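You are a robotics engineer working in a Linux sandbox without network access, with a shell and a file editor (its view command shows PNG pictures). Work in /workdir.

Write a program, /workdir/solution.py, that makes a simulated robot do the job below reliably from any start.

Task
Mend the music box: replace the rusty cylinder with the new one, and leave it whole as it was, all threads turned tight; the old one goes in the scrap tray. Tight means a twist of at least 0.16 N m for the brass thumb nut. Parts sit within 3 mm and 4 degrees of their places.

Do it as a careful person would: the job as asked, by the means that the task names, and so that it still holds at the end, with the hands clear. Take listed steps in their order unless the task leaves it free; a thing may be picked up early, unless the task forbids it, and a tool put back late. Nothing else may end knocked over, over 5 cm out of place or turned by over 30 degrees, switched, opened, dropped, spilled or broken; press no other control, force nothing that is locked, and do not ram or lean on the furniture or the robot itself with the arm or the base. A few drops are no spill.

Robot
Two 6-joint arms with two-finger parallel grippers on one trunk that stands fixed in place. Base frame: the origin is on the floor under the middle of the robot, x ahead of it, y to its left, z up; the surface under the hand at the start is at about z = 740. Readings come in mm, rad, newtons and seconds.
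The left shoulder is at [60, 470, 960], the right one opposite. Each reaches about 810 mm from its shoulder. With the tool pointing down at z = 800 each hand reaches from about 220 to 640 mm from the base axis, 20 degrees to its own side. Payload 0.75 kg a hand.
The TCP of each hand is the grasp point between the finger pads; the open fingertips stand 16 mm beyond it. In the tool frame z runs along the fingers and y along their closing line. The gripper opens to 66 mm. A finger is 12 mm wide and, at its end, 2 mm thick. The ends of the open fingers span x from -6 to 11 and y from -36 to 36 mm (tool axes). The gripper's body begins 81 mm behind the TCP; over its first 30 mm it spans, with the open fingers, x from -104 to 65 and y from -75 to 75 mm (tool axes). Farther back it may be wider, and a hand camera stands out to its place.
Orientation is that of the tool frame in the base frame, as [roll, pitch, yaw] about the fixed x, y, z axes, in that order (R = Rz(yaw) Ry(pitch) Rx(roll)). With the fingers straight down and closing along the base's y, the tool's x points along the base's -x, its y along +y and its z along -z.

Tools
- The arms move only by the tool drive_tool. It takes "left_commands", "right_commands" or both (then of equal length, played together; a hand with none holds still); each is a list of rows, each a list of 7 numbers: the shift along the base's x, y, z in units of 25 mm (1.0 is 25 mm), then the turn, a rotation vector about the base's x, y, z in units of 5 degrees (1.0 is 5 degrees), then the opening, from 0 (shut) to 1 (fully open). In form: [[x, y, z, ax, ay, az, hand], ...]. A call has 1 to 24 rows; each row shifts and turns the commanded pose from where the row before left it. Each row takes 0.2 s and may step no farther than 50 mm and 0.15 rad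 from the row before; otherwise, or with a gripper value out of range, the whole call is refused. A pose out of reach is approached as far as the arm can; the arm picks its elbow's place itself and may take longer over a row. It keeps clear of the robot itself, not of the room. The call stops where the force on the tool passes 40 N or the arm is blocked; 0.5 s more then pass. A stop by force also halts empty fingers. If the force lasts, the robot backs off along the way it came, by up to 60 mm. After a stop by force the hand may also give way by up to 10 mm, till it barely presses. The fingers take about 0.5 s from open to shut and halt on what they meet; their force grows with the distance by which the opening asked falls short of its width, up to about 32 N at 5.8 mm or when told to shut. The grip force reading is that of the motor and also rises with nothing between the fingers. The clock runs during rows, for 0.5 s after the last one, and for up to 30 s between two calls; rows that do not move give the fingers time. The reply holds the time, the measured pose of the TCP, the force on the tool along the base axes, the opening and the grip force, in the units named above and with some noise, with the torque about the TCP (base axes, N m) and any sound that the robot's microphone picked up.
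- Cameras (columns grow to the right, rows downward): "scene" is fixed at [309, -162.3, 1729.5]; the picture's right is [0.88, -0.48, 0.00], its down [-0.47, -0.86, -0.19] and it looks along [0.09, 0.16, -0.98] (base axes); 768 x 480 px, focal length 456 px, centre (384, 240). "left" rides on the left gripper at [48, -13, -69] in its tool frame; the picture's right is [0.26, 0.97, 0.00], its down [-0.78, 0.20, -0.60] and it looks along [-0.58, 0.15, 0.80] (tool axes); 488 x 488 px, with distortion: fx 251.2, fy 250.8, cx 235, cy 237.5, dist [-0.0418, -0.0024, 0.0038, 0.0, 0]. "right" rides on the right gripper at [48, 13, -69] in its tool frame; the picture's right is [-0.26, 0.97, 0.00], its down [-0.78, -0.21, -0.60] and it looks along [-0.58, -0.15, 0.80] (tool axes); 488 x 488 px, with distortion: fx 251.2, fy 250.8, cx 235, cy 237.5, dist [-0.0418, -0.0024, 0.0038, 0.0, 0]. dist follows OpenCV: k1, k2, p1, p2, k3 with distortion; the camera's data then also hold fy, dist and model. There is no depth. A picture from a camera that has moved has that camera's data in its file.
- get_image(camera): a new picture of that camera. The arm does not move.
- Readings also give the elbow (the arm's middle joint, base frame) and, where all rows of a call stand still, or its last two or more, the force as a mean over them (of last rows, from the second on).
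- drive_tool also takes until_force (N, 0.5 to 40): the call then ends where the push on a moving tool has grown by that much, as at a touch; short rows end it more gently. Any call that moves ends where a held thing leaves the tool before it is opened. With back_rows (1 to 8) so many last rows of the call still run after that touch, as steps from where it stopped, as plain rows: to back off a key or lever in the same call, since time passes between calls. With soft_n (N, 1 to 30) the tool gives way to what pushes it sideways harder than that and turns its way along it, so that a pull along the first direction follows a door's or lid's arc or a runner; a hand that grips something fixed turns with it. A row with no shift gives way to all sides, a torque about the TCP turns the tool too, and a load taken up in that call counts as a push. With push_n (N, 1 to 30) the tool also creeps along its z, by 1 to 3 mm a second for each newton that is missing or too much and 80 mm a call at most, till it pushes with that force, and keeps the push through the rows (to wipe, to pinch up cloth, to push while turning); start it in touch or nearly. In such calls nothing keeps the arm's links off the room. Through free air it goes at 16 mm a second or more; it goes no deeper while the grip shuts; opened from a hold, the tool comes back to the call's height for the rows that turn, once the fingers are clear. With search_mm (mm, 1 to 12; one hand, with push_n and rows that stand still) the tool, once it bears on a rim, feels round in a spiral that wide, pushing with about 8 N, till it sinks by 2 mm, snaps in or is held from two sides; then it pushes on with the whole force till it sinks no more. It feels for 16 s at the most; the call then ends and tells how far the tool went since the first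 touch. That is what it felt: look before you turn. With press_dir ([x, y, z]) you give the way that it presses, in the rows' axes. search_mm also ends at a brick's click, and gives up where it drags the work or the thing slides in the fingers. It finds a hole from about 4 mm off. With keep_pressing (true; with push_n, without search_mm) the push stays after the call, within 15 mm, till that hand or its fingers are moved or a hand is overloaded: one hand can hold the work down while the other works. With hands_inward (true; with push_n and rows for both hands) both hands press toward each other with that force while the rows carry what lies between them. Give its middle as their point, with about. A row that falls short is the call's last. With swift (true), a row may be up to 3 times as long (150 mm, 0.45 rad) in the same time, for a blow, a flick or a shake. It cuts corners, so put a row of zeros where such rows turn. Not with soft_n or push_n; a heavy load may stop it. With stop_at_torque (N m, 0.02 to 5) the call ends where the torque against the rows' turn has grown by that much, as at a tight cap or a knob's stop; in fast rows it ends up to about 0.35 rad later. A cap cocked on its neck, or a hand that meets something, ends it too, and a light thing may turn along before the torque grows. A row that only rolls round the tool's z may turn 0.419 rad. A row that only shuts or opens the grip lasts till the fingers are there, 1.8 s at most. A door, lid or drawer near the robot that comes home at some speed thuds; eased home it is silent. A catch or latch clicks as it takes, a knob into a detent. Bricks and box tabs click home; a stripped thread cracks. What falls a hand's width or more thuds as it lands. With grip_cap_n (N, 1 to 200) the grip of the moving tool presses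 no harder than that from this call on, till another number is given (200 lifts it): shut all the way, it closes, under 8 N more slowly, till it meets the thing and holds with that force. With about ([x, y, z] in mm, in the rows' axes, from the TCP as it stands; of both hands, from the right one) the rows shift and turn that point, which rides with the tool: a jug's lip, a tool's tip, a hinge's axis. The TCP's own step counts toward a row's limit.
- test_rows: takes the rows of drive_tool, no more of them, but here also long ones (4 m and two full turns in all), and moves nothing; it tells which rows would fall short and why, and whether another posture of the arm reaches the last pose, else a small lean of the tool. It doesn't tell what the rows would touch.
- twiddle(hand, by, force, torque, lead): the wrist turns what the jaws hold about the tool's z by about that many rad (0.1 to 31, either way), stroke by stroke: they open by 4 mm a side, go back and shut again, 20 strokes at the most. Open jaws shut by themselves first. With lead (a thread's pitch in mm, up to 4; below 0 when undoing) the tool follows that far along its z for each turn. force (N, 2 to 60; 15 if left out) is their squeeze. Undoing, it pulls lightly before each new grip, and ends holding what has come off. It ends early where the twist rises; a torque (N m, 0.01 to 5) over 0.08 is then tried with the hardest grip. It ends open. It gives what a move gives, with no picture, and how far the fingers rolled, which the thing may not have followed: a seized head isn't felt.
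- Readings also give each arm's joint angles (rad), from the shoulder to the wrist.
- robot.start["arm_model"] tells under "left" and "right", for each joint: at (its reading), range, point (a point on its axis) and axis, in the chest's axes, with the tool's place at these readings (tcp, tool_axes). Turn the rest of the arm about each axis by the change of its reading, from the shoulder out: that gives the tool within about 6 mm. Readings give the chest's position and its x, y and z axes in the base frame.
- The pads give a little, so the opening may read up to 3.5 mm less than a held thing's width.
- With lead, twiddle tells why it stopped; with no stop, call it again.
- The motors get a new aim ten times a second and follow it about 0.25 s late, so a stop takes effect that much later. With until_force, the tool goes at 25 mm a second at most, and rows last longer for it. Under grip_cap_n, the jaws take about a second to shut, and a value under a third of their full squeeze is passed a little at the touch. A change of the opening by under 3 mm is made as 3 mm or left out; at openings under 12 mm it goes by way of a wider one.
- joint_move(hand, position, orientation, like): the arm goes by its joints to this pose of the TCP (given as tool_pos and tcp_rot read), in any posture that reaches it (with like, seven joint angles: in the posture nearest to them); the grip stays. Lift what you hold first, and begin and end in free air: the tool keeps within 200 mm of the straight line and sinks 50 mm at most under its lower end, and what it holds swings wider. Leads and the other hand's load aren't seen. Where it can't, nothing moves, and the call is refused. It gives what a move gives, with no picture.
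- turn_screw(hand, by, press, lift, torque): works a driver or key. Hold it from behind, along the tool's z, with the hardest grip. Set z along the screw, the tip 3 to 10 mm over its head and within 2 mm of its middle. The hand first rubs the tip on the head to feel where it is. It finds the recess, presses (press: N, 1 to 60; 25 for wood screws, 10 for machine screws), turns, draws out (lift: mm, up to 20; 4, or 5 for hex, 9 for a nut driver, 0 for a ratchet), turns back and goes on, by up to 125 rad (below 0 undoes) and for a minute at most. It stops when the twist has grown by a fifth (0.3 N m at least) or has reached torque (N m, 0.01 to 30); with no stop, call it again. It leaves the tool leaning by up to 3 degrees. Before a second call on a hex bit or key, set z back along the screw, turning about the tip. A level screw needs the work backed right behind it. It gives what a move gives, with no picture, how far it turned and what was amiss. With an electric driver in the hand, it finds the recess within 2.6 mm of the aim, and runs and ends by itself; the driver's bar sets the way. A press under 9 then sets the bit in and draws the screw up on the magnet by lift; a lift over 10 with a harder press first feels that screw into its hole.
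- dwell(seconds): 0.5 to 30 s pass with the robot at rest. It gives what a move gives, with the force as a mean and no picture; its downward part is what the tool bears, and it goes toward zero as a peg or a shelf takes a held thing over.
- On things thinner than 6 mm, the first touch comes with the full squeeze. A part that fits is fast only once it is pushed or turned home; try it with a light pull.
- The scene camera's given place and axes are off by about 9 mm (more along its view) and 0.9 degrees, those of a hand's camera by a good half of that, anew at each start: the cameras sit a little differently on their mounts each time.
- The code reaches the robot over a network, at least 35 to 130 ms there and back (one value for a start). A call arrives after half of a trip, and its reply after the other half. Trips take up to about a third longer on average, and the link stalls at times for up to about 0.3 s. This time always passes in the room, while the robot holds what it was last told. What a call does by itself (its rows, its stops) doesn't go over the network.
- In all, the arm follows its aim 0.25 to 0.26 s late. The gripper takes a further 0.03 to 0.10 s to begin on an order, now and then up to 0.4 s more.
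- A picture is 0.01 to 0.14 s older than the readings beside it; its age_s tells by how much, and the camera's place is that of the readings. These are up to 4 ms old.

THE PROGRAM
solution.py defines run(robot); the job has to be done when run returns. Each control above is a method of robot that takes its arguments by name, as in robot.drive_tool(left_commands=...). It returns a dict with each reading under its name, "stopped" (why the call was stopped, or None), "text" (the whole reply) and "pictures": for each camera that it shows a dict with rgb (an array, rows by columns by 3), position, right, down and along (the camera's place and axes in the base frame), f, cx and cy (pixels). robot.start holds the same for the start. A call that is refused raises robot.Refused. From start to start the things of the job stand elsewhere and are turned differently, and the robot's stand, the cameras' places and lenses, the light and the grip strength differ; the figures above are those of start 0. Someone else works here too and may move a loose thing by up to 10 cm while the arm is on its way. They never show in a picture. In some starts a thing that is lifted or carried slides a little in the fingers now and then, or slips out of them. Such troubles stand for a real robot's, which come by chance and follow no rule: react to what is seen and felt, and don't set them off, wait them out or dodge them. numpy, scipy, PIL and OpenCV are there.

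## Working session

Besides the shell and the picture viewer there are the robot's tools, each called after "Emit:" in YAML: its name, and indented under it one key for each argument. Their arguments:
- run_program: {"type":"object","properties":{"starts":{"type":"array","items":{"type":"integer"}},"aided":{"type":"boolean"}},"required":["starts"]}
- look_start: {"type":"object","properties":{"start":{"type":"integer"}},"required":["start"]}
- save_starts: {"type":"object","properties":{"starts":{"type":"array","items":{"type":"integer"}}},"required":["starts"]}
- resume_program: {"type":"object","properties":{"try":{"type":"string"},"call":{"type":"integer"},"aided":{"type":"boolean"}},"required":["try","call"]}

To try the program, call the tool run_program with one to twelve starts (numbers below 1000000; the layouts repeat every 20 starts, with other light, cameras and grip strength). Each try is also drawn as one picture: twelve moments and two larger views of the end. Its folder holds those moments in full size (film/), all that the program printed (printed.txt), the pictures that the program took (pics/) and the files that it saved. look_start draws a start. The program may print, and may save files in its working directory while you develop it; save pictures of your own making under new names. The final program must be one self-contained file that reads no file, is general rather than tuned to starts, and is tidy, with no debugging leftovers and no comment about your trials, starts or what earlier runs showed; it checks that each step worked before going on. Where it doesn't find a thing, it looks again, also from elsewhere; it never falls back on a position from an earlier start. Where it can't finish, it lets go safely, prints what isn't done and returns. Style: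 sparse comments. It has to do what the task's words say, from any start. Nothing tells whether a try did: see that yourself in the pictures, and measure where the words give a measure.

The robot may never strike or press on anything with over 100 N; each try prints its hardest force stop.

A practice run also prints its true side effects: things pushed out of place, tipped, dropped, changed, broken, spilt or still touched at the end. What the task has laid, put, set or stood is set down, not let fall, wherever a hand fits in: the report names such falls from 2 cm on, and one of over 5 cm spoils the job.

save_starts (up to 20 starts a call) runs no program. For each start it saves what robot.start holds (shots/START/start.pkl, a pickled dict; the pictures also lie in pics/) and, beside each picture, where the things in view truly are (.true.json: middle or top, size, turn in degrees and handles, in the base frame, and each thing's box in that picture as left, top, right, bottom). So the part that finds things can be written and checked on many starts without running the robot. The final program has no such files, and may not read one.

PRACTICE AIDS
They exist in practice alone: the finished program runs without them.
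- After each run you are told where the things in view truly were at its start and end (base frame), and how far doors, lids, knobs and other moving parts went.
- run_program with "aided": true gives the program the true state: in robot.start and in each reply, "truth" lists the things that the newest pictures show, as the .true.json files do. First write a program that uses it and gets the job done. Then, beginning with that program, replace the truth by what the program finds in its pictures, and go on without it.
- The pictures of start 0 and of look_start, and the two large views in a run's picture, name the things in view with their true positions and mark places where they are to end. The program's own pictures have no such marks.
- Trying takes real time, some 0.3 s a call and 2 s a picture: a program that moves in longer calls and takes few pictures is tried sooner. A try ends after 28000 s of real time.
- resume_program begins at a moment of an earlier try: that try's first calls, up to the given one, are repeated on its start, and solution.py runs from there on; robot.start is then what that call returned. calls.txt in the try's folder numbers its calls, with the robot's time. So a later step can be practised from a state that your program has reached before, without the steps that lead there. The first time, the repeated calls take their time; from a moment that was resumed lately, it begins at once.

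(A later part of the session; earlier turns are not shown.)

```bash
cd /workdir && wc -l src/*.py && cat src/a_base.py src/b_arm.py
```

```text
  260 src/a_base.py
  382 src/b_arm.py
  264 src/c_sight.py
   80 src/d_parts.py
  459 src/e_bench.py
  404 src/f_job.py
 1849 total
import collections
import contextlib
import functools
import itertools

import cv2
import numpy as np
from scipy.spatial import ConvexHull, cKDTree
from scipy.spatial.transform import Rotation

TABLE_Z, MAT_Z = 740.0, 746.0
MAT_CENTRE = np.array([0.0, 10.0, MAT_Z])
MAT_HALF = np.array([180.0, 430.0])
PITCH = 20.0
FULL_OPEN = 66.0
JOINTS = [0, 1, 3, 4, 5, 6]
UP = np.array([0.0, 0.0, 1.0])
FINGER = [(-2, 0, 16), (9, 0, 16), (-2, 3, 16), (9, 3, 16), (-10, 0, -20), (11, 0, -5), (12.5, 10, -5),
          (-12, 4, -50), (18, 3, -50), (18, 32, -45), (-12, 32, -45)]
KNUCKLE = list(itertools.product((-12, 19), (4, 60), (-33, -57))) + [(25, 4, -45), (25, 60, -45)]


class Failed(Exception):
    """A step could not be done."""


def rot(v):
    return cv2.Rodrigues(np.asarray(v, float))[0]


def rotvec(R):
    return Rotation.from_matrix(R).as_rotvec()


def unit(v):
    v = np.asarray(v, float)
    return v / np.maximum(np.linalg.norm(v, axis=-1, keepdims=True), 1e-12)


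def wrap(a, period=2 * np.pi):
    return (a + period / 2) % period - period / 2


def nearest_rotation(M):
    u, _, vt = np.linalg.svd(np.asarray(M, float))
    return u @ vt


class Pose:
    def __init__(self, p=(0, 0, 0), R=None):
        self.p = np.array(p, float)
        self.R = np.eye(3) if R is None else np.array(R, float)

    def __mul__(self, other):
        return Pose(self(other.p), self.R @ other.R)

    def __call__(self, points):
        return np.asarray(points, float) @ self.R.T + self.p

    def inv(self):
        return Pose(-self.p @ self.R, self.R.T)

    def moved(self, d):
        """Shifted by d[:3] and turned about its origin by d[3:], in the outer axes."""
        return Pose(self.p + d[:3], rot(d[3:]) @ self.R if len(d) > 3 else self.R)

    def raised(self, dz):
        return Pose(self.p + dz * UP, self.R)

    def minus(self, other):
        return np.r_[self.p - other.p, rotvec(self.R @ other.R.T)]

    @property
    def yaw(self):
        return np.arctan2(-self.R[0, 1], self.R[1, 1])

    @property
    def tilt(self):
        return np.arccos(np.clip(self.R[2, 2], -1, 1))


def flat(x, y, z, yaw=0.0):
    return Pose((x, y, z), rot(yaw * UP))


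def hand_down(p, heading, lean=0.0):
    """Tool pose with the camera looking along heading; lean swings the fingers that way."""
    return Pose(p, rot(heading * UP) @ rot([0, -lean, 0]) @ np.diag([-1.0, 1.0, -1.0]))


def off_mat(points):
    """How far points lie outside the board's border; below zero on the board."""
    return (np.abs(np.asarray(points)[..., :2] - MAT_CENTRE[:2]) - MAT_HALF).max(-1)


def ground(point):
    return TABLE_Z if off_mat(point) > 0 else MAT_Z


def finger_corners(opening):
    return [(np.array(part, float) + [0, opening / 2, 0]) * [1, side, 1]
            for side in (1, -1) for part in (FINGER, KNUCKLE)]


class View:
    """A picture with its lens and the camera's pose."""

    def __init__(self, picture):
        self.rgb = np.asarray(picture['rgb'], np.uint8)
        self.f = np.array([picture['f'], picture.get('fy', picture['f'])], float)
        self.c = np.array([picture['cx'], picture['cy']], float)
        self.dist = np.array(picture.get('dist', np.zeros(5)), float)
        axes = np.array([picture['right'], picture['down'], picture['along']], float).T
        self.given = self.pose = Pose(picture['position'], nearest_rotation(axes))
        self.smooth = cv2.GaussianBlur(self.rgb.astype(np.float32), (0, 0), 0.8)
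        self.light = cv2.GaussianBlur(self.smooth.mean(2), (0, 0), 6) + 20
        self.free = np.ones(self.rgb.shape[:2], bool)
        self.tool, self.opening = None, FULL_OPEN

    def mask_fingers(self):
        mask = np.zeros(self.free.shape, np.uint8)
        for corners in finger_corners(self.opening):
            uv = self.project(self.tool((corners[:, None] + corners).reshape(-1, 3) / 2))
            cv2.fillConvexPoly(mask, cv2.convexHull(uv.astype(np.int32)), 1)
        self.free = cv2.dilate(mask, np.ones((7, 7), np.uint8)) == 0

    def project(self, points):
        q = (np.asarray(points, float) - self.pose.p) @ self.pose.R
        xy = q[..., :2] / np.maximum(q[..., 2:], 1e-3)
        x, y = xy[..., 0], xy[..., 1]
        r2 = np.minimum(x * x + y * y, 4.0)
        k1, k2, p1, p2, k3 = self.dist
        g = 1 + r2 * (k1 + r2 * (k2 + r2 * k3))
        u = x * g + 2 * p1 * x * y + p2 * (r2 + 2 * x * x)
        v = y * g + p1 * (r2 + 2 * y * y) + 2 * p2 * x * y
        return np.clip(np.stack([u, v], -1) * self.f + self.c, -1e4, 1e4)

    def rays(self, uv):
        """Rays through pixels, in the camera's axes."""
        uv = np.asarray(uv, float)
        K = np.array([[self.f[0], 0, self.c[0]], [0, self.f[1], self.c[1]], [0, 0, 1]])
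        n = cv2.undistortPointsIter(uv.reshape(-1, 1, 2), K, self.dist, None, None, (3, 20, 1e-8))
        return np.concatenate([n.reshape(uv.shape), np.ones(uv.shape[:-1] + (1,))], -1)

    def on_level(self, uv, z):
        d = self.rays(uv) @ self.pose.R.T
        return self.pose.p + d * ((z - self.pose.p[2]) / np.minimum(d[..., 2], -1e-3))[..., None]

    def contains(self, uv, margin=3):
        return np.all((uv >= margin) & (uv < np.array(self.free.shape[::-1]) - margin), axis=-1)

    def sees(self, uv):
        h, w = self.free.shape
        return self.contains(uv) & self.free[np.clip(uv[..., 1], 0, h - 1).astype(int),
                                             np.clip(uv[..., 0], 0, w - 1).astype(int)]

    def sample(self, uv, image=None):
        image = self.smooth if image is None else image
        m = uv.reshape(-1, uv.shape[-2], 2).astype(np.float32)
        out = cv2.remap(image, m[..., 0], m[..., 1], cv2.INTER_LINEAR, borderMode=cv2.BORDER_REPLICATE)
        return out.reshape(uv.shape[:-1] + image.shape[2:])


def is_blue(c):
    r, g, b = c[..., 0], c[..., 1], c[..., 2]
    return (b > 1.2 * r + 2) & (b > 1.12 * g) & (g > 0.98 * r) & (b > 25)


def grid_points(view):
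    """Points on the mat's printed lines: rays and normals of the planes through the lines."""
    f = view.rgb.astype(np.float32)
    g = cv2.GaussianBlur(np.log(f[..., :2].mean(2) + 12), (0, 0), 1.3)
    gx, gy = cv2.Sobel(g, -1, 1, 0) / 8, cv2.Sobel(g, -1, 0, 1) / 8
    xx, yy, xy = cv2.Sobel(g, -1, 2, 0) / 4, cv2.Sobel(g, -1, 0, 2) / 4, cv2.Sobel(g, -1, 1, 1) / 4
    root = np.hypot((xx - yy) / 2, xy)
    across, along = root - (xx + yy) / 2, np.abs((xx + yy) / 2 + root)
    angle = 0.5 * np.arctan2(-2 * xy, yy - xx)
    nx, ny = np.cos(angle), np.sin(angle)
    t = (gx * nx + gy * ny) / np.maximum(across, 1e-9)
    blue = is_blue(cv2.GaussianBlur(f, (0, 0), 1.5)) & view.free
    blue = cv2.erode(blue.astype(np.uint8), np.ones((5, 5), np.uint8), borderValue=0) > 0
    if blue.sum() < 500:
        return np.zeros((0, 3)), np.zeros((0, 3))
    ok = blue & (across > 3 * np.median(along[blue])) & (along < 0.6 * across)
    ok &= (np.abs(t * nx) <= 0.55) & (np.abs(t * ny) <= 0.55)
    field = np.dstack([np.cos(2 * angle), np.sin(2 * angle), np.ones_like(g)]) * (ok * across)[..., None]
    field = cv2.GaussianBlur(field, (0, 0), 2.5)
    ok &= np.hypot(field[..., 0], field[..., 1]) > 0.75 * field[..., 2]
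    _, labels, stats, _ = cv2.connectedComponentsWithStats(ok.astype(np.uint8))
    v, u = np.nonzero(ok & (stats[labels, 4] >= 5))
    if len(u) < 10:
        return np.zeros((0, 3)), np.zeros((0, 3))
    a = 0.5 * np.arctan2(field[v, u, 1], field[v, u, 0])
    uv = np.c_[u + (t * nx)[v, u], v + (t * ny)[v, u]]
    rays = view.rays(uv)
    return rays, unit(np.cross(rays, view.rays(uv + np.c_[-np.sin(a), np.cos(a)])))


def search_grid(rays, normals, guess):
    """Coarse camera pose from the lines' directions and spacing, nearest to the guess."""
    R = guess.R
    keep = unit(rays @ R.T)[:, 2] < -0.35
    rays, normals = rays[keep], normals[keep]
    rows = np.arange(len(rays))
    for scale in (0.2, 0.15, 0.1, 0.07, 0.05, 0.04, 0.04, 0.04):
        N = normals @ R.T
        k = (np.abs(N[:, 1]) < np.abs(N[:, 0])).astype(int)
        e, J = N[rows, k], np.cross(N, np.eye(3)[k])
        w = 1 / (1 + (e / scale) ** 2) ** 2
        R = rot(-np.linalg.solve(J.T @ (J * w[:, None]) + np.eye(3), J.T @ (w * e))) @ R
    D = unit(rays @ R.T)
    slope, w = D[rows, 1 - k] / -D[:, 2], D[:, 2] ** 4 * (np.abs(e) < 0.12)
    heights = guess.p[2] - MAT_Z + np.arange(-35, 35, 0.5)
    Z = np.array([np.exp(2j * np.pi * heights[:, None] * slope[k != j] / PITCH) @ w[k != j] for j in (0, 1)])
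    i = np.abs(Z).sum(0).argmax()
    xy = guess.p[:2] + wrap(-np.angle(Z[:, i]) * PITCH / (2 * np.pi) - guess.p[:2], PITCH)
    return Pose((*xy, heights[i] + MAT_Z), R)


def fit_grid(rays, normals, pose, prior, prior_info, focal):
    """Refines a camera pose on the grid; gives it with its information and the inliers."""
    N = normals @ pose.R.T
    keep = (unit(rays @ pose.R.T)[:, 2] < -0.3) & (np.abs(N[:, :2]).min(1) < 0.15)
    rays, k = rays[keep], (np.abs(N[keep, 1]) > np.abs(N[keep, 0])).astype(int)
    if len(rays) < 60:
        return pose, np.zeros((6, 6)), 0, 0.0
    rows = np.arange(len(rays))
    for scale in (6, 4, 3, 2, 1.5, 1, 0.7, 0.5, 0.5, 0.5):
        D, h = rays @ pose.R.T, pose.p[2] - MAT_Z
        line = np.round((pose.p[k] - h * D[rows, k] / D[:, 2]) / PITCH) * PITCH
        N = np.zeros((len(rays), 3))
        N[rows, k], N[:, 2] = h, line - pose.p[k]
        gain = focal / np.linalg.norm((N @ pose.R)[:, :2], axis=1)
        e = (N * D).sum(1) * gain
        J = np.c_[np.zeros((len(rays), 2)), D[rows, k], np.cross(D, N)]
        J[rows, k] = -D[:, 2]
        J *= gain[:, None]
        spacing = -PITCH * D[:, 2] * gain
        w = 0.25 * (spacing > 6) / (1 + (e / np.clip(spacing / 6, 0.3, scale)) ** 2) ** 2
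        info, pull = J.T @ (J * w[:, None]), J.T @ (w * e)
        pose = pose.moved(-np.linalg.solve(info + prior_info, pull + prior_info @ pose.minus(prior)))
    inliers = np.abs(e) < 0.8
    return pose.moved(-np.linalg.solve(info + 0.02 * prior_info, pull)), info, inliers.sum(), inliers.mean()


def mat_offset(view):
    """Whole grid steps by which to shift a view so that the board's border fits, and how much of it shows."""
    steps = PITCH * np.array(list(itertools.product(range(-10, 11), range(-18, 19), [0])))
    counts = np.zeros((2, len(steps)))
    for axis, side in itertools.product((0, 1), (-1, 1)):
        out, half = side * np.eye(3)[axis], MAT_HALF[1 - axis]
        border = (MAT_CENTRE + out * MAT_HALF[axis]
                  + np.arange(15 - half, half - 10, 10)[:, None] * np.eye(3)[1 - axis]) - steps[:, None]
        uv = [view.project(border + gap * out) for gap in (-6, 7)]
        inner, outer = [view.sample(a) + 1 for a in uv]
        redder = outer[..., 0] / outer[..., 2] > np.maximum(1.6 * inner[..., 0] / inner[..., 2], 1.05)
        steep = unit(border - view.pose.p)[..., 2] < -0.45
        counts[axis] += (view.sees(uv[0]) & view.sees(uv[1]) & steep & is_blue(inner) & redder).sum(1)
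    best = np.sqrt(counts).sum(0).argmax()
    return steps[best], 10 * counts[:, best].min()
CAMERA_MOUNT = {
    'left': Pose((47.5, -12.8, -70.0), nearest_rotation(
        [[0.255, -0.776, -0.577], [0.967, 0.205, 0.152], [0.0, -0.596, 0.803]])),
    'right': Pose((47.5, 12.8, -69.2), nearest_rotation(
        [[-0.256, -0.776, -0.576], [0.967, -0.205, -0.154], [0.001, -0.596, 0.803]])),
}
# Errors of an arm: joint zeros, foot, camera mount, sag, and a remainder that depends on the posture.
ERROR_SD = np.r_[0.015, 0.01, 0.01, 0.06, 0.03, 0.04, 8, 8, 4, 0.004, 0.006, 0.02,
                 5, 5, 5, 0.007, 0.007, 0.007, 0.005, 0.005, 0.5, 0.5, 0.4, 0.0015, 0.0015, 0.001]
FRICTION_BAND = np.array([3.2, 12.0, 9.0, 2.0, 3.5, 3.0]) * 1e-3
DROOP = np.array([0, -14.0, -8.0, 0, 0, 0]) * 1e-3
LEAST_STEP = np.array([1.0, 3.0, 3.0, 1.5, 1.5, 1.5]) * 1e-3
# Outlines of an open finger's end: the tip's edge, the pad's front edge, the back.
FINGER_FAR = [((0, 0, 15.25), (7.5, 0, 15.25)), ((-2.45, 0, 13), (-9.7, 0, -20)), ((8.4, 2.5, 13), (12.1, 10, -5))]
FINGER_NEAR = [((0, 0, 14.45), (7.5, 0, 14.1)), ((-1.6, 0, 13), (-4.15, 0, -20)), ((8.6, 2.5, 13), (12.35, 10, -5))]


class Arm:
    def __init__(self, cell, name):
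        self.cell, self.name = cell, name
        start = cell.reading
        model = start['arm_model'][name]
        chest = Pose(start['chest position'], nearest_rotation(np.array(start['chest axes']).T))
        self.zero = np.array(model['at'])[JOINTS]
        self.limits = np.array(model['range'])[JOINTS]
        self.points = chest(np.array(model['point'])[JOINTS])
        self.axes = unit(np.array(model['axis'])[JOINTS]) @ chest.R.T
        self.home = chest * Pose(model['tcp'], nearest_rotation(np.array(model['tool_axes']).T))
        self.errors, self.cov = np.zeros(26), np.diag(ERROR_SD ** 2)
        self.q = self.zero.copy()
        self.bias = np.zeros(6)
        self.read()
        self.q_seen, self.slack = self.q.copy(), np.zeros(6)
        self.grip = 1.0
        self.aim_R = np.diag([-1.0, 1, -1])

    def get(self, what):
        return self.cell.reading[f'{self.name}_{what}']

    @property
    def opening(self):
        return float(self.get('opening'))

    @property
    def force(self):
        return self.cell.base.R @ self.get('force')

    def read(self):
        self.read_pose = Pose(self.get('tool_pos'), Rotation.from_euler('xyz', self.get('tcp_rot')).as_matrix())
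        self.q = self.solve(self.read_pose.moved(self.bias), np.array(self.get('joint angles'))[JOINTS], self.chain)

    def chain(self, q):
        """Nominal tool pose in the base frame, and its Jacobian."""
        link, axes, points = Pose(), [], []
        for axis, point, angle in zip(self.axes, self.points, q - self.zero):
            axes.append(link.R @ axis)
            points.append(link(point))
            R = rot(axis * angle)
            link = link * Pose(point - R @ point, R)
        tool, axes = link * self.home, np.array(axes)
        return tool, np.vstack([np.cross(axes, tool.p - np.array(points)).T, axes.T])

    def true_chain(self, q, errors=None):
        """True tool pose in the mat's frame, and its Jacobian."""
        x = self.errors if errors is None else errors
        lever = self.chain(q)[1][2] / 400
        tool, J = self.chain(q + x[:6] + np.r_[0, x[18:20] * lever[1:3], 0, 0, 0])
        foot = Pose(self.points[1])
        frame = self.cell.base * foot.moved(x[6:12]) * foot.inv()
        return (frame * tool).moved(x[20:]), np.vstack([frame.R @ J[:3], frame.R @ J[3:]])

    def mount(self, errors=None):
        return CAMERA_MOUNT[self.name].moved((self.errors if errors is None else errors)[12:18])

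    @property
    def pose(self):
        return self.true_chain(self.q)[0]

    @property
    def foot(self):
        return self.cell.base(self.points[1] + self.errors[6:9])[:2]

    def stretch(self, pose):
< truncated lines 352-353 >
... self.errors[6:9]))

    def bearing(self, point):
        return np.arctan2(*(point[:2] - self.foot)[::-1])

    def solve(self, pose, q, chain):
        q = q.copy()
        for _ in range(40):
            tool, J = chain(q)
            e = pose.minus(tool)
            if np.abs(e * [1, 1, 1, 200, 200, 200]).max() < 0.005:
                break
            W = np.array([1, 1, 1, 200, 200, 200])[:, None] * J
            step = np.linalg.solve(W.T @ W + 20 * np.eye(6), W.T @ (e * [1, 1, 1, 200, 200, 200]))
            q += step / max(1.0, np.abs(step).max() / 0.4)
            q[2] = max(q[2], 0.1)
        return q

    def joints_for(self, pose):
        """Joint readings that bring the true tool to this pose, or None if out of reach."""
        if self.stretch(pose) > 600:
            return None
        turn = (-1 if self.name == 'left' else 1) * wrap(self.bearing(pose.p) - self.cell.base.yaw)
        seed = np.array([turn, 0.5, 1.5, 0.0, 1.1, turn])
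        tool, J = self.true_chain(seed)
        seed[5] += wrap(pose.yaw - tool.yaw) * np.sign(J[5, 5])
        q = self.solve(pose, seed, self.true_chain)
        q[5] = wrap(q[5])
        miss = pose.minus(self.true_chain(q)[0])
        inside = np.all(q > self.limits[:, 0] + 0.06) and np.all(q < self.limits[:, 1] - 0.06)
        return q if inside and q[2] > 0.4 and np.linalg.norm(miss[:3]) < 0.5 else None

    def call(self, method, **arguments):
        self.cell.reading = getattr(self.cell.robot, method)(**arguments)
        self.read()
        return self.cell.reading

    def drive(self, rows, **options):
        for row in rows:
            self.aim_R = rot(np.radians(5) * np.array(row[3:])) @ self.aim_R
        rows = [[float(v) for v in row] + [float(self.grip)] for row in rows]
        return self.call('drive_tool', **{f'{self.name}_commands': rows}, **options)

    def rest(self, rows=2, **options):
        return self.drive(np.zeros((rows, 6)), **options)

    def follow(self, path, loaded=False, **options):
        """Plays commanded poses (base frame); tells why it stopped, if it did.

        A joint trails its command by its friction, so the command is known from the joint and its slack."""
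        before, q_aim = self.q.copy(), self.q + DROOP + self.slack
        aim = self.chain(q_aim)[0]
        path = split_steps(aim, path)
        for i in range(0, len(path), 24):
            part, last = path[i:i + 24], self.q.copy()
            rows = [b.minus(a) / np.r_[[25.0] * 3, [np.radians(5)] * 3] for a, b in zip([aim] + part, part)]
            stopped = self.drive(rows, **options)['stopped']
            if stopped:
                self.slack = np.zeros(6)
                return stopped
            aim = part[-1]
        lag = self.solve(aim, self.q, self.chain) - self.q - DROOP
        moved = self.q - (last if len(path) % 24 > 3 else before)
        self.slack = lag if loaded else np.where(np.abs(moved) > 2 * LEAST_STEP, FRICTION_BAND * np.sign(moved),
                                                 np.clip(lag, -FRICTION_BAND, FRICTION_BAND))
        return None

    def nudge(self, d):
        """Shifts and turns the command by d, on top of whatever it leads the tool by."""
        aim, step = self.q + DROOP + self.slack, self.solve(self.pose.moved(d), self.q, self.true_chain) - self.q
        n = int(np.linalg.norm(d[:3]) / 6) + 1
        return self.follow([self.chain(aim + step * (i + 1) / n)[0] for i in range(n)], loaded=True)

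    def relax(self):
        """Takes the command back to where the tool is, so that it presses on nothing."""
        self.follow([self.chain(self.q + DROOP)[0]], loaded=True)

    def steer(self, goal, step=25.0, turn=0.13, **options):
        """Goes straight to these joint readings, leading each joint by its friction."""
        change = goal - self.q
        lead = DROOP + FRICTION_BAND * np.sign(change) * (np.abs(change) > LEAST_STEP / 2)
        a, b = self.chain(self.q)[0], self.chain(goal)[0]
        sweep = np.linalg.norm(b.minus(a)[3:]) if abs(change[5]) < 2 else np.abs(change[[0, 4, 5]]).sum()
        n = int(np.ceil(max(np.linalg.norm(b.p - a.p) / step, sweep / turn, 1)))
        pace = np.r_[0.4, np.ones(n - 1), 0.5, 0.15] if n > 2 else np.ones(n)
        path = []
        for t in np.cumsum(pace) / pace.sum():
            between = self.q + t * change
            q = self.solve(Pose(a.p + t * (b.p - a.p), self.chain(between)[0].R), between, self.chain)
            path.append(self.chain(q + lead)[0])
        return self.follow(path, **options)

    def move(self, pose, **options):
        goal = self.joints_for(pose)
        if goal is None:
            raise Failed(f'the {self.name} hand cannot reach {np.round(pose.p)}')
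        return self.steer(goal, **options)

    def roll(self, angle, step=0.4, **options):
        """Turns the tool about its own axis, counterclockwise as seen from behind it."""
        n = int(np.ceil(abs(angle) / step))
        row = np.r_[0, 0, 0, -self.aim_R[:, 2] * angle / n / np.radians(5)]
        for i in range(0, n, 24):
            stopped = self.drive([row] * min(n - i, 24), **options)['stopped']
            if stopped:
                self.slack = np.zeros(6)
                return stopped
        self.slack[5] = FRICTION_BAND[5] * np.sign(angle)
        return None

    def set_grip(self, width, **options):
        self.grip = float(np.clip(width / FULL_OPEN, 0, 1))
        self.rest(1, **options)

    def absorb(self, H, residual, noise):
        gain = self.cov @ H.T @ np.linalg.inv(H @ self.cov @ H.T + noise)
        self.errors += gain @ residual
        self.cov -= gain @ H @ self.cov
        self.cov = (self.cov + self.cov.T) / 2

    def camera(self, q, errors=None):
        return self.true_chain(q, errors)[0] * self.mount(errors)

    def camera_slopes(self, q):
        pose = self.camera(q)
        return np.array([self.camera(q, self.errors + 1e-3 * s).minus(pose) for s in np.diag(ERROR_SD)]).T / (
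            1e-3 * ERROR_SD)

    def snap(self):
        view = View(self.cell.robot.get_image(camera=self.name)['pictures'][self.name])
        tool = view.given * CAMERA_MOUNT[self.name].inv()
        view.q = self.solve(tool, self.q, self.chain)
        view.tool, view.opening = tool * CAMERA_MOUNT[self.name] * self.mount().inv(), self.opening
        view.mask_fingers()
        self.bias += 0.3 * (tool.minus(self.read_pose) - self.bias)
        self.q = view.q.copy()
        return view

    def forget(self, q):
        """Lets the part of the errors that depends on the posture fade, as the arm has moved."""
        keep = np.exp(-np.linalg.norm(q - self.q_seen) / 0.6 - 0.03)
        fade = np.r_[np.ones(20), np.full(6, keep)]
        self.errors *= fade
        self.cov = self.cov * np.outer(fade, fade) + np.diag((1 - fade ** 2) * ERROR_SD ** 2)
        self.cov[[6, 7, 11], [6, 7, 11]] += np.array([0.05, 0.05, 1e-4]) ** 2
        self.q_seen = q

    def learn(self, view, measured, info):
        noise = np.linalg.inv(info + 1e-9 * np.eye(6)) + np.diag([0.1, 0.1, 0.1, 4e-4, 4e-4, 4e-4]) ** 2
        errors, cov = self.errors.copy(), self.cov.copy()
        for _ in range(2):
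            H = self.camera_slopes(view.q)
            residual = measured.minus(self.camera(view.q)) + H @ (self.errors - errors)
            self.errors, self.cov = errors.copy(), cov.copy()
            self.absorb(H, residual, noise)

    def look(self, view=None):
        """Takes a picture, finds the camera's true pose on the mat's grid, and learns from it."""
        view = view or self.snap()
        self.forget(view.q)
        guess, H = self.camera(view.q), self.camera_slopes(view.q)
        spread = H @ self.cov @ H.T + np.diag([1.5, 1.5, 1.5, 0.005, 0.005, 0.005]) ** 2
        rays, normals = grid_points(view)
        fit = (guess, None, 0, 0.0)
        if len(rays) > 100:
            fit = fit_grid(rays, normals, guess, guess, np.linalg.inv(spread), view.f[0])
            if fit[3] < 0.8 and len(rays) > 500:
                coarse = search_grid(rays, normals, guess)
                other = fit_grid(rays, normals, coarse, guess, np.linalg.inv(spread) / 25, view.f[0])
                fit = max(fit, other, key=lambda item: item[2])
        measured, info, count, share = fit
        view.on_grid = count > 100 and share > 0.7
        view.stat = (count, share, measured.minus(guess))
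        if view.on_grid:
            jump = measured.minus(guess)
            if jump @ np.linalg.solve(H @ self.cov @ H.T + np.linalg.inv(info + 1e-9 * np.eye(6)), jump) > 40:
                self.cov[20:, 20:] += np.diag(jump ** 2)
            self.learn(view, measured, info)
        view.tool = self.true_chain(view.q)[0]
        view.pose = view.tool * self.mount()
        self.view = view
        return view

    def calibrate_mount(self, view, image, least):
        """Finds where the camera sits on the hand from the outlines of the open fingers."""
        grey = np.log(image.mean(2) + 25)
        points, owners = [], []
        for side in (1, -1):
            lines = FINGER_NEAR if (side < 0) == (self.name == 'left') else FINGER_FAR
            for (a, b), n in zip(lines, (8, 24, 20)):
                points.append((np.linspace(a, b, n) + [0, self.opening / 2, 0]) * [1, side, 1])
                owners.append([3, side * (self.opening / 2 + 2), 4])

        def outline(shift):
            view.pose = self.mount().moved(shift)
            uv = [view.project(p) for p in points]
            normals = [unit((a[-1] - a[0])[::-1] * [-1, 1]) for a in uv]
            normals = [n * np.sign(n @ (a.mean(0) - view.project(o))) for n, a, o in zip(normals, uv, owners)]
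            return np.vstack(uv), np.vstack([np.tile(n, (len(a), 1)) for n, a in zip(normals, uv)])

        world_pose = view.pose
        normals, shift = outline(np.zeros(3))[1][::3], np.zeros(3)
        for size, blur in ((2.0, 5), (0.5, 2)):
            shifts = shift + size * np.array(list(itertools.product(range(-11, 12), repeat=3)))
            uv = view.project(np.vstack(points)[::3] - shifts[:, None])
            contrast = view.sample(uv + blur * normals, grey) - view.sample(uv - blur * normals, grey)
            shift = shifts[np.clip(contrast, -0.3, 0.3).mean(1).argmax()]
        shift, prior = np.r_[shift, 0, 0, 0], np.diag([0, 0, 0, 1, 1, 1] / ERROR_SD[12:18] ** 2) + 0.01 * np.eye(6)
        for reach in (5, 4, 3, 2, 2):
            uv, normals = outline(shift)
            J = np.stack([((outline(shift + d * 1e-3)[0] - uv) * normals).sum(1) * 1e3 for d in np.eye(6)], -1)
            steps = np.arange(-reach, reach + 0.01, 0.25)
            profile = view.sample(uv[:, None] + steps[:, None] * normals[:, None], image).mean(2)
            slope = cv2.GaussianBlur(np.gradient(profile, axis=1), (9, 1), 2)
            e = steps[slope.argmax(1)]
            w = (slope.max(1) > 1) / (1 + (e / (0.3 * reach)) ** 2) ** 2
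            info = J.T @ (J * w[:, None])
            shift = shift + np.linalg.solve(info + prior, J.T @ (w * e) - prior @ shift)
        view.pose = world_pose
        good = (np.abs(e) < 0.8) & (slope.max(1) > 1)
        self.mount_stat = (self.mount().p + shift[:3], good.mean(), np.degrees(shift[3:]), e)
        if good.mean() < least or min(good[:52].mean(), good[52:].mean()) < 0.4:
            return False
        self.absorb(np.eye(26)[12:18], shift, np.linalg.inv(info / 4 + 1e-3 * prior) + np.diag([0.3, 0.25, 0.4, 0, 0, 0]) ** 2)
        return True


def split_steps(start, path):
    out = []
    for pose in path:
        d = pose.minus(start)
        n = int(np.ceil(max(np.linalg.norm(d[:3]) / 48, np.linalg.norm(d[3:]) / 0.145, 1)))
        out += [start.moved(d * (i + 1) / n) for i in range(n)]
        start = pose
    return out


class Cell:
    """The robot with its two arms, located on the mat. The mat's grid is the world frame."""

    def __init__(self, robot):
        self.robot, self.reading = robot, robot.start
        self.base = Pose((-400, -40, 0))
        self.arms = self.left, self.right = Arm(self, 'left'), Arm(self, 'right')

    def locate(self):
        """Looks at the board with each hand to place the robot on it, and calibrates the hand cameras."""
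        views = []
        for arm, side in ((self.left, 1), (self.right, -1)):
            brightest, placed = View(self.robot.start['pictures'][arm.name]).smooth, []
            for n, (x, y, z) in enumerate(((280, 340, 1030), (300, 230, 1040), (260, 400, 1060), (330, 170, 1000),
                                           (330, 300, 980))):
                arm.move(self.base * hand_down((x, side * y + 40, z), 0, -0.2))
                arm.rest()
                view = arm.snap()
                brightest = np.maximum(brightest, view.smooth)
                placed += [view] if self.place(arm, view) else []
                if n and placed and arm.calibrate_mount(view, brightest, 0.9 - 0.1 * n):
                    break
            else:
                raise Failed(f'the {arm.name} hand does not find the craft board')
            if arm is self.left:
                self.base = self.base.moved(np.r_[(placed[0].pose.p - arm.camera(placed[0].q).p)[:2], 0])
            for view in placed:
                arm.forget(view.q)
                arm.learn(view, view.pose, view.info)
                view.tool = view.pose * arm.mount().inv()
            views += placed
        return views

    def place(self, arm, view):
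        """Finds a camera's pose from the board's grid and border alone."""
        rays, normals = grid_points(view)
        if len(rays) < 500:
            return False
        guess = arm.camera(view.q)
        view.pose, view.info, _, share = fit_grid(
            rays, normals, search_grid(rays, normals, guess), guess, np.eye(6) * 1e-3, view.f[0])
        shift, border = mat_offset(view)
        view.pose = view.pose.moved(shift)
        return share > 0.8 and border > 50 and (arm is self.left or np.abs(view.pose.p - guess.p).max() < 70)

    def follow_board(self, arm, view, moved):
        """Finds how much of a hand's move the board has made with it. Gives the robot's shift in the board's frame."""
        guess = arm.camera(view.q)
        rays, normals = grid_points(view)
        loose = np.diag(1 / np.array([8, 8, 1.5, 0.005, 0.005, 0.03]) ** 2)
        trail = -moved * np.linspace(0, 1, int(np.linalg.norm(moved) / 4) + 2)[:, None]
        fits = [fit_grid(rays, normals, guess.moved(d), guess.moved(d), loose, view.f[0]) for d in trail[::2]]
        jumps = [fit[0].minus(guess) for fit in fits if fit[2] > 200 and fit[3] > 0.8]
        jump = min(jumps, key=lambda d: np.linalg.norm(d[:3] - trail, axis=1).min() + np.linalg.norm(d) / 10,
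                   default=np.zeros(6))
        print('   board', deg(jump))
        if np.linalg.norm(jump[:2]) < 1.5 and abs(jump[5]) < 0.006:
            return Pose()
        shift = guess.moved(jump * (1, 1, 0, 0, 0, 1)) * guess.inv()
        self.base = shift * self.base
        return shift
```

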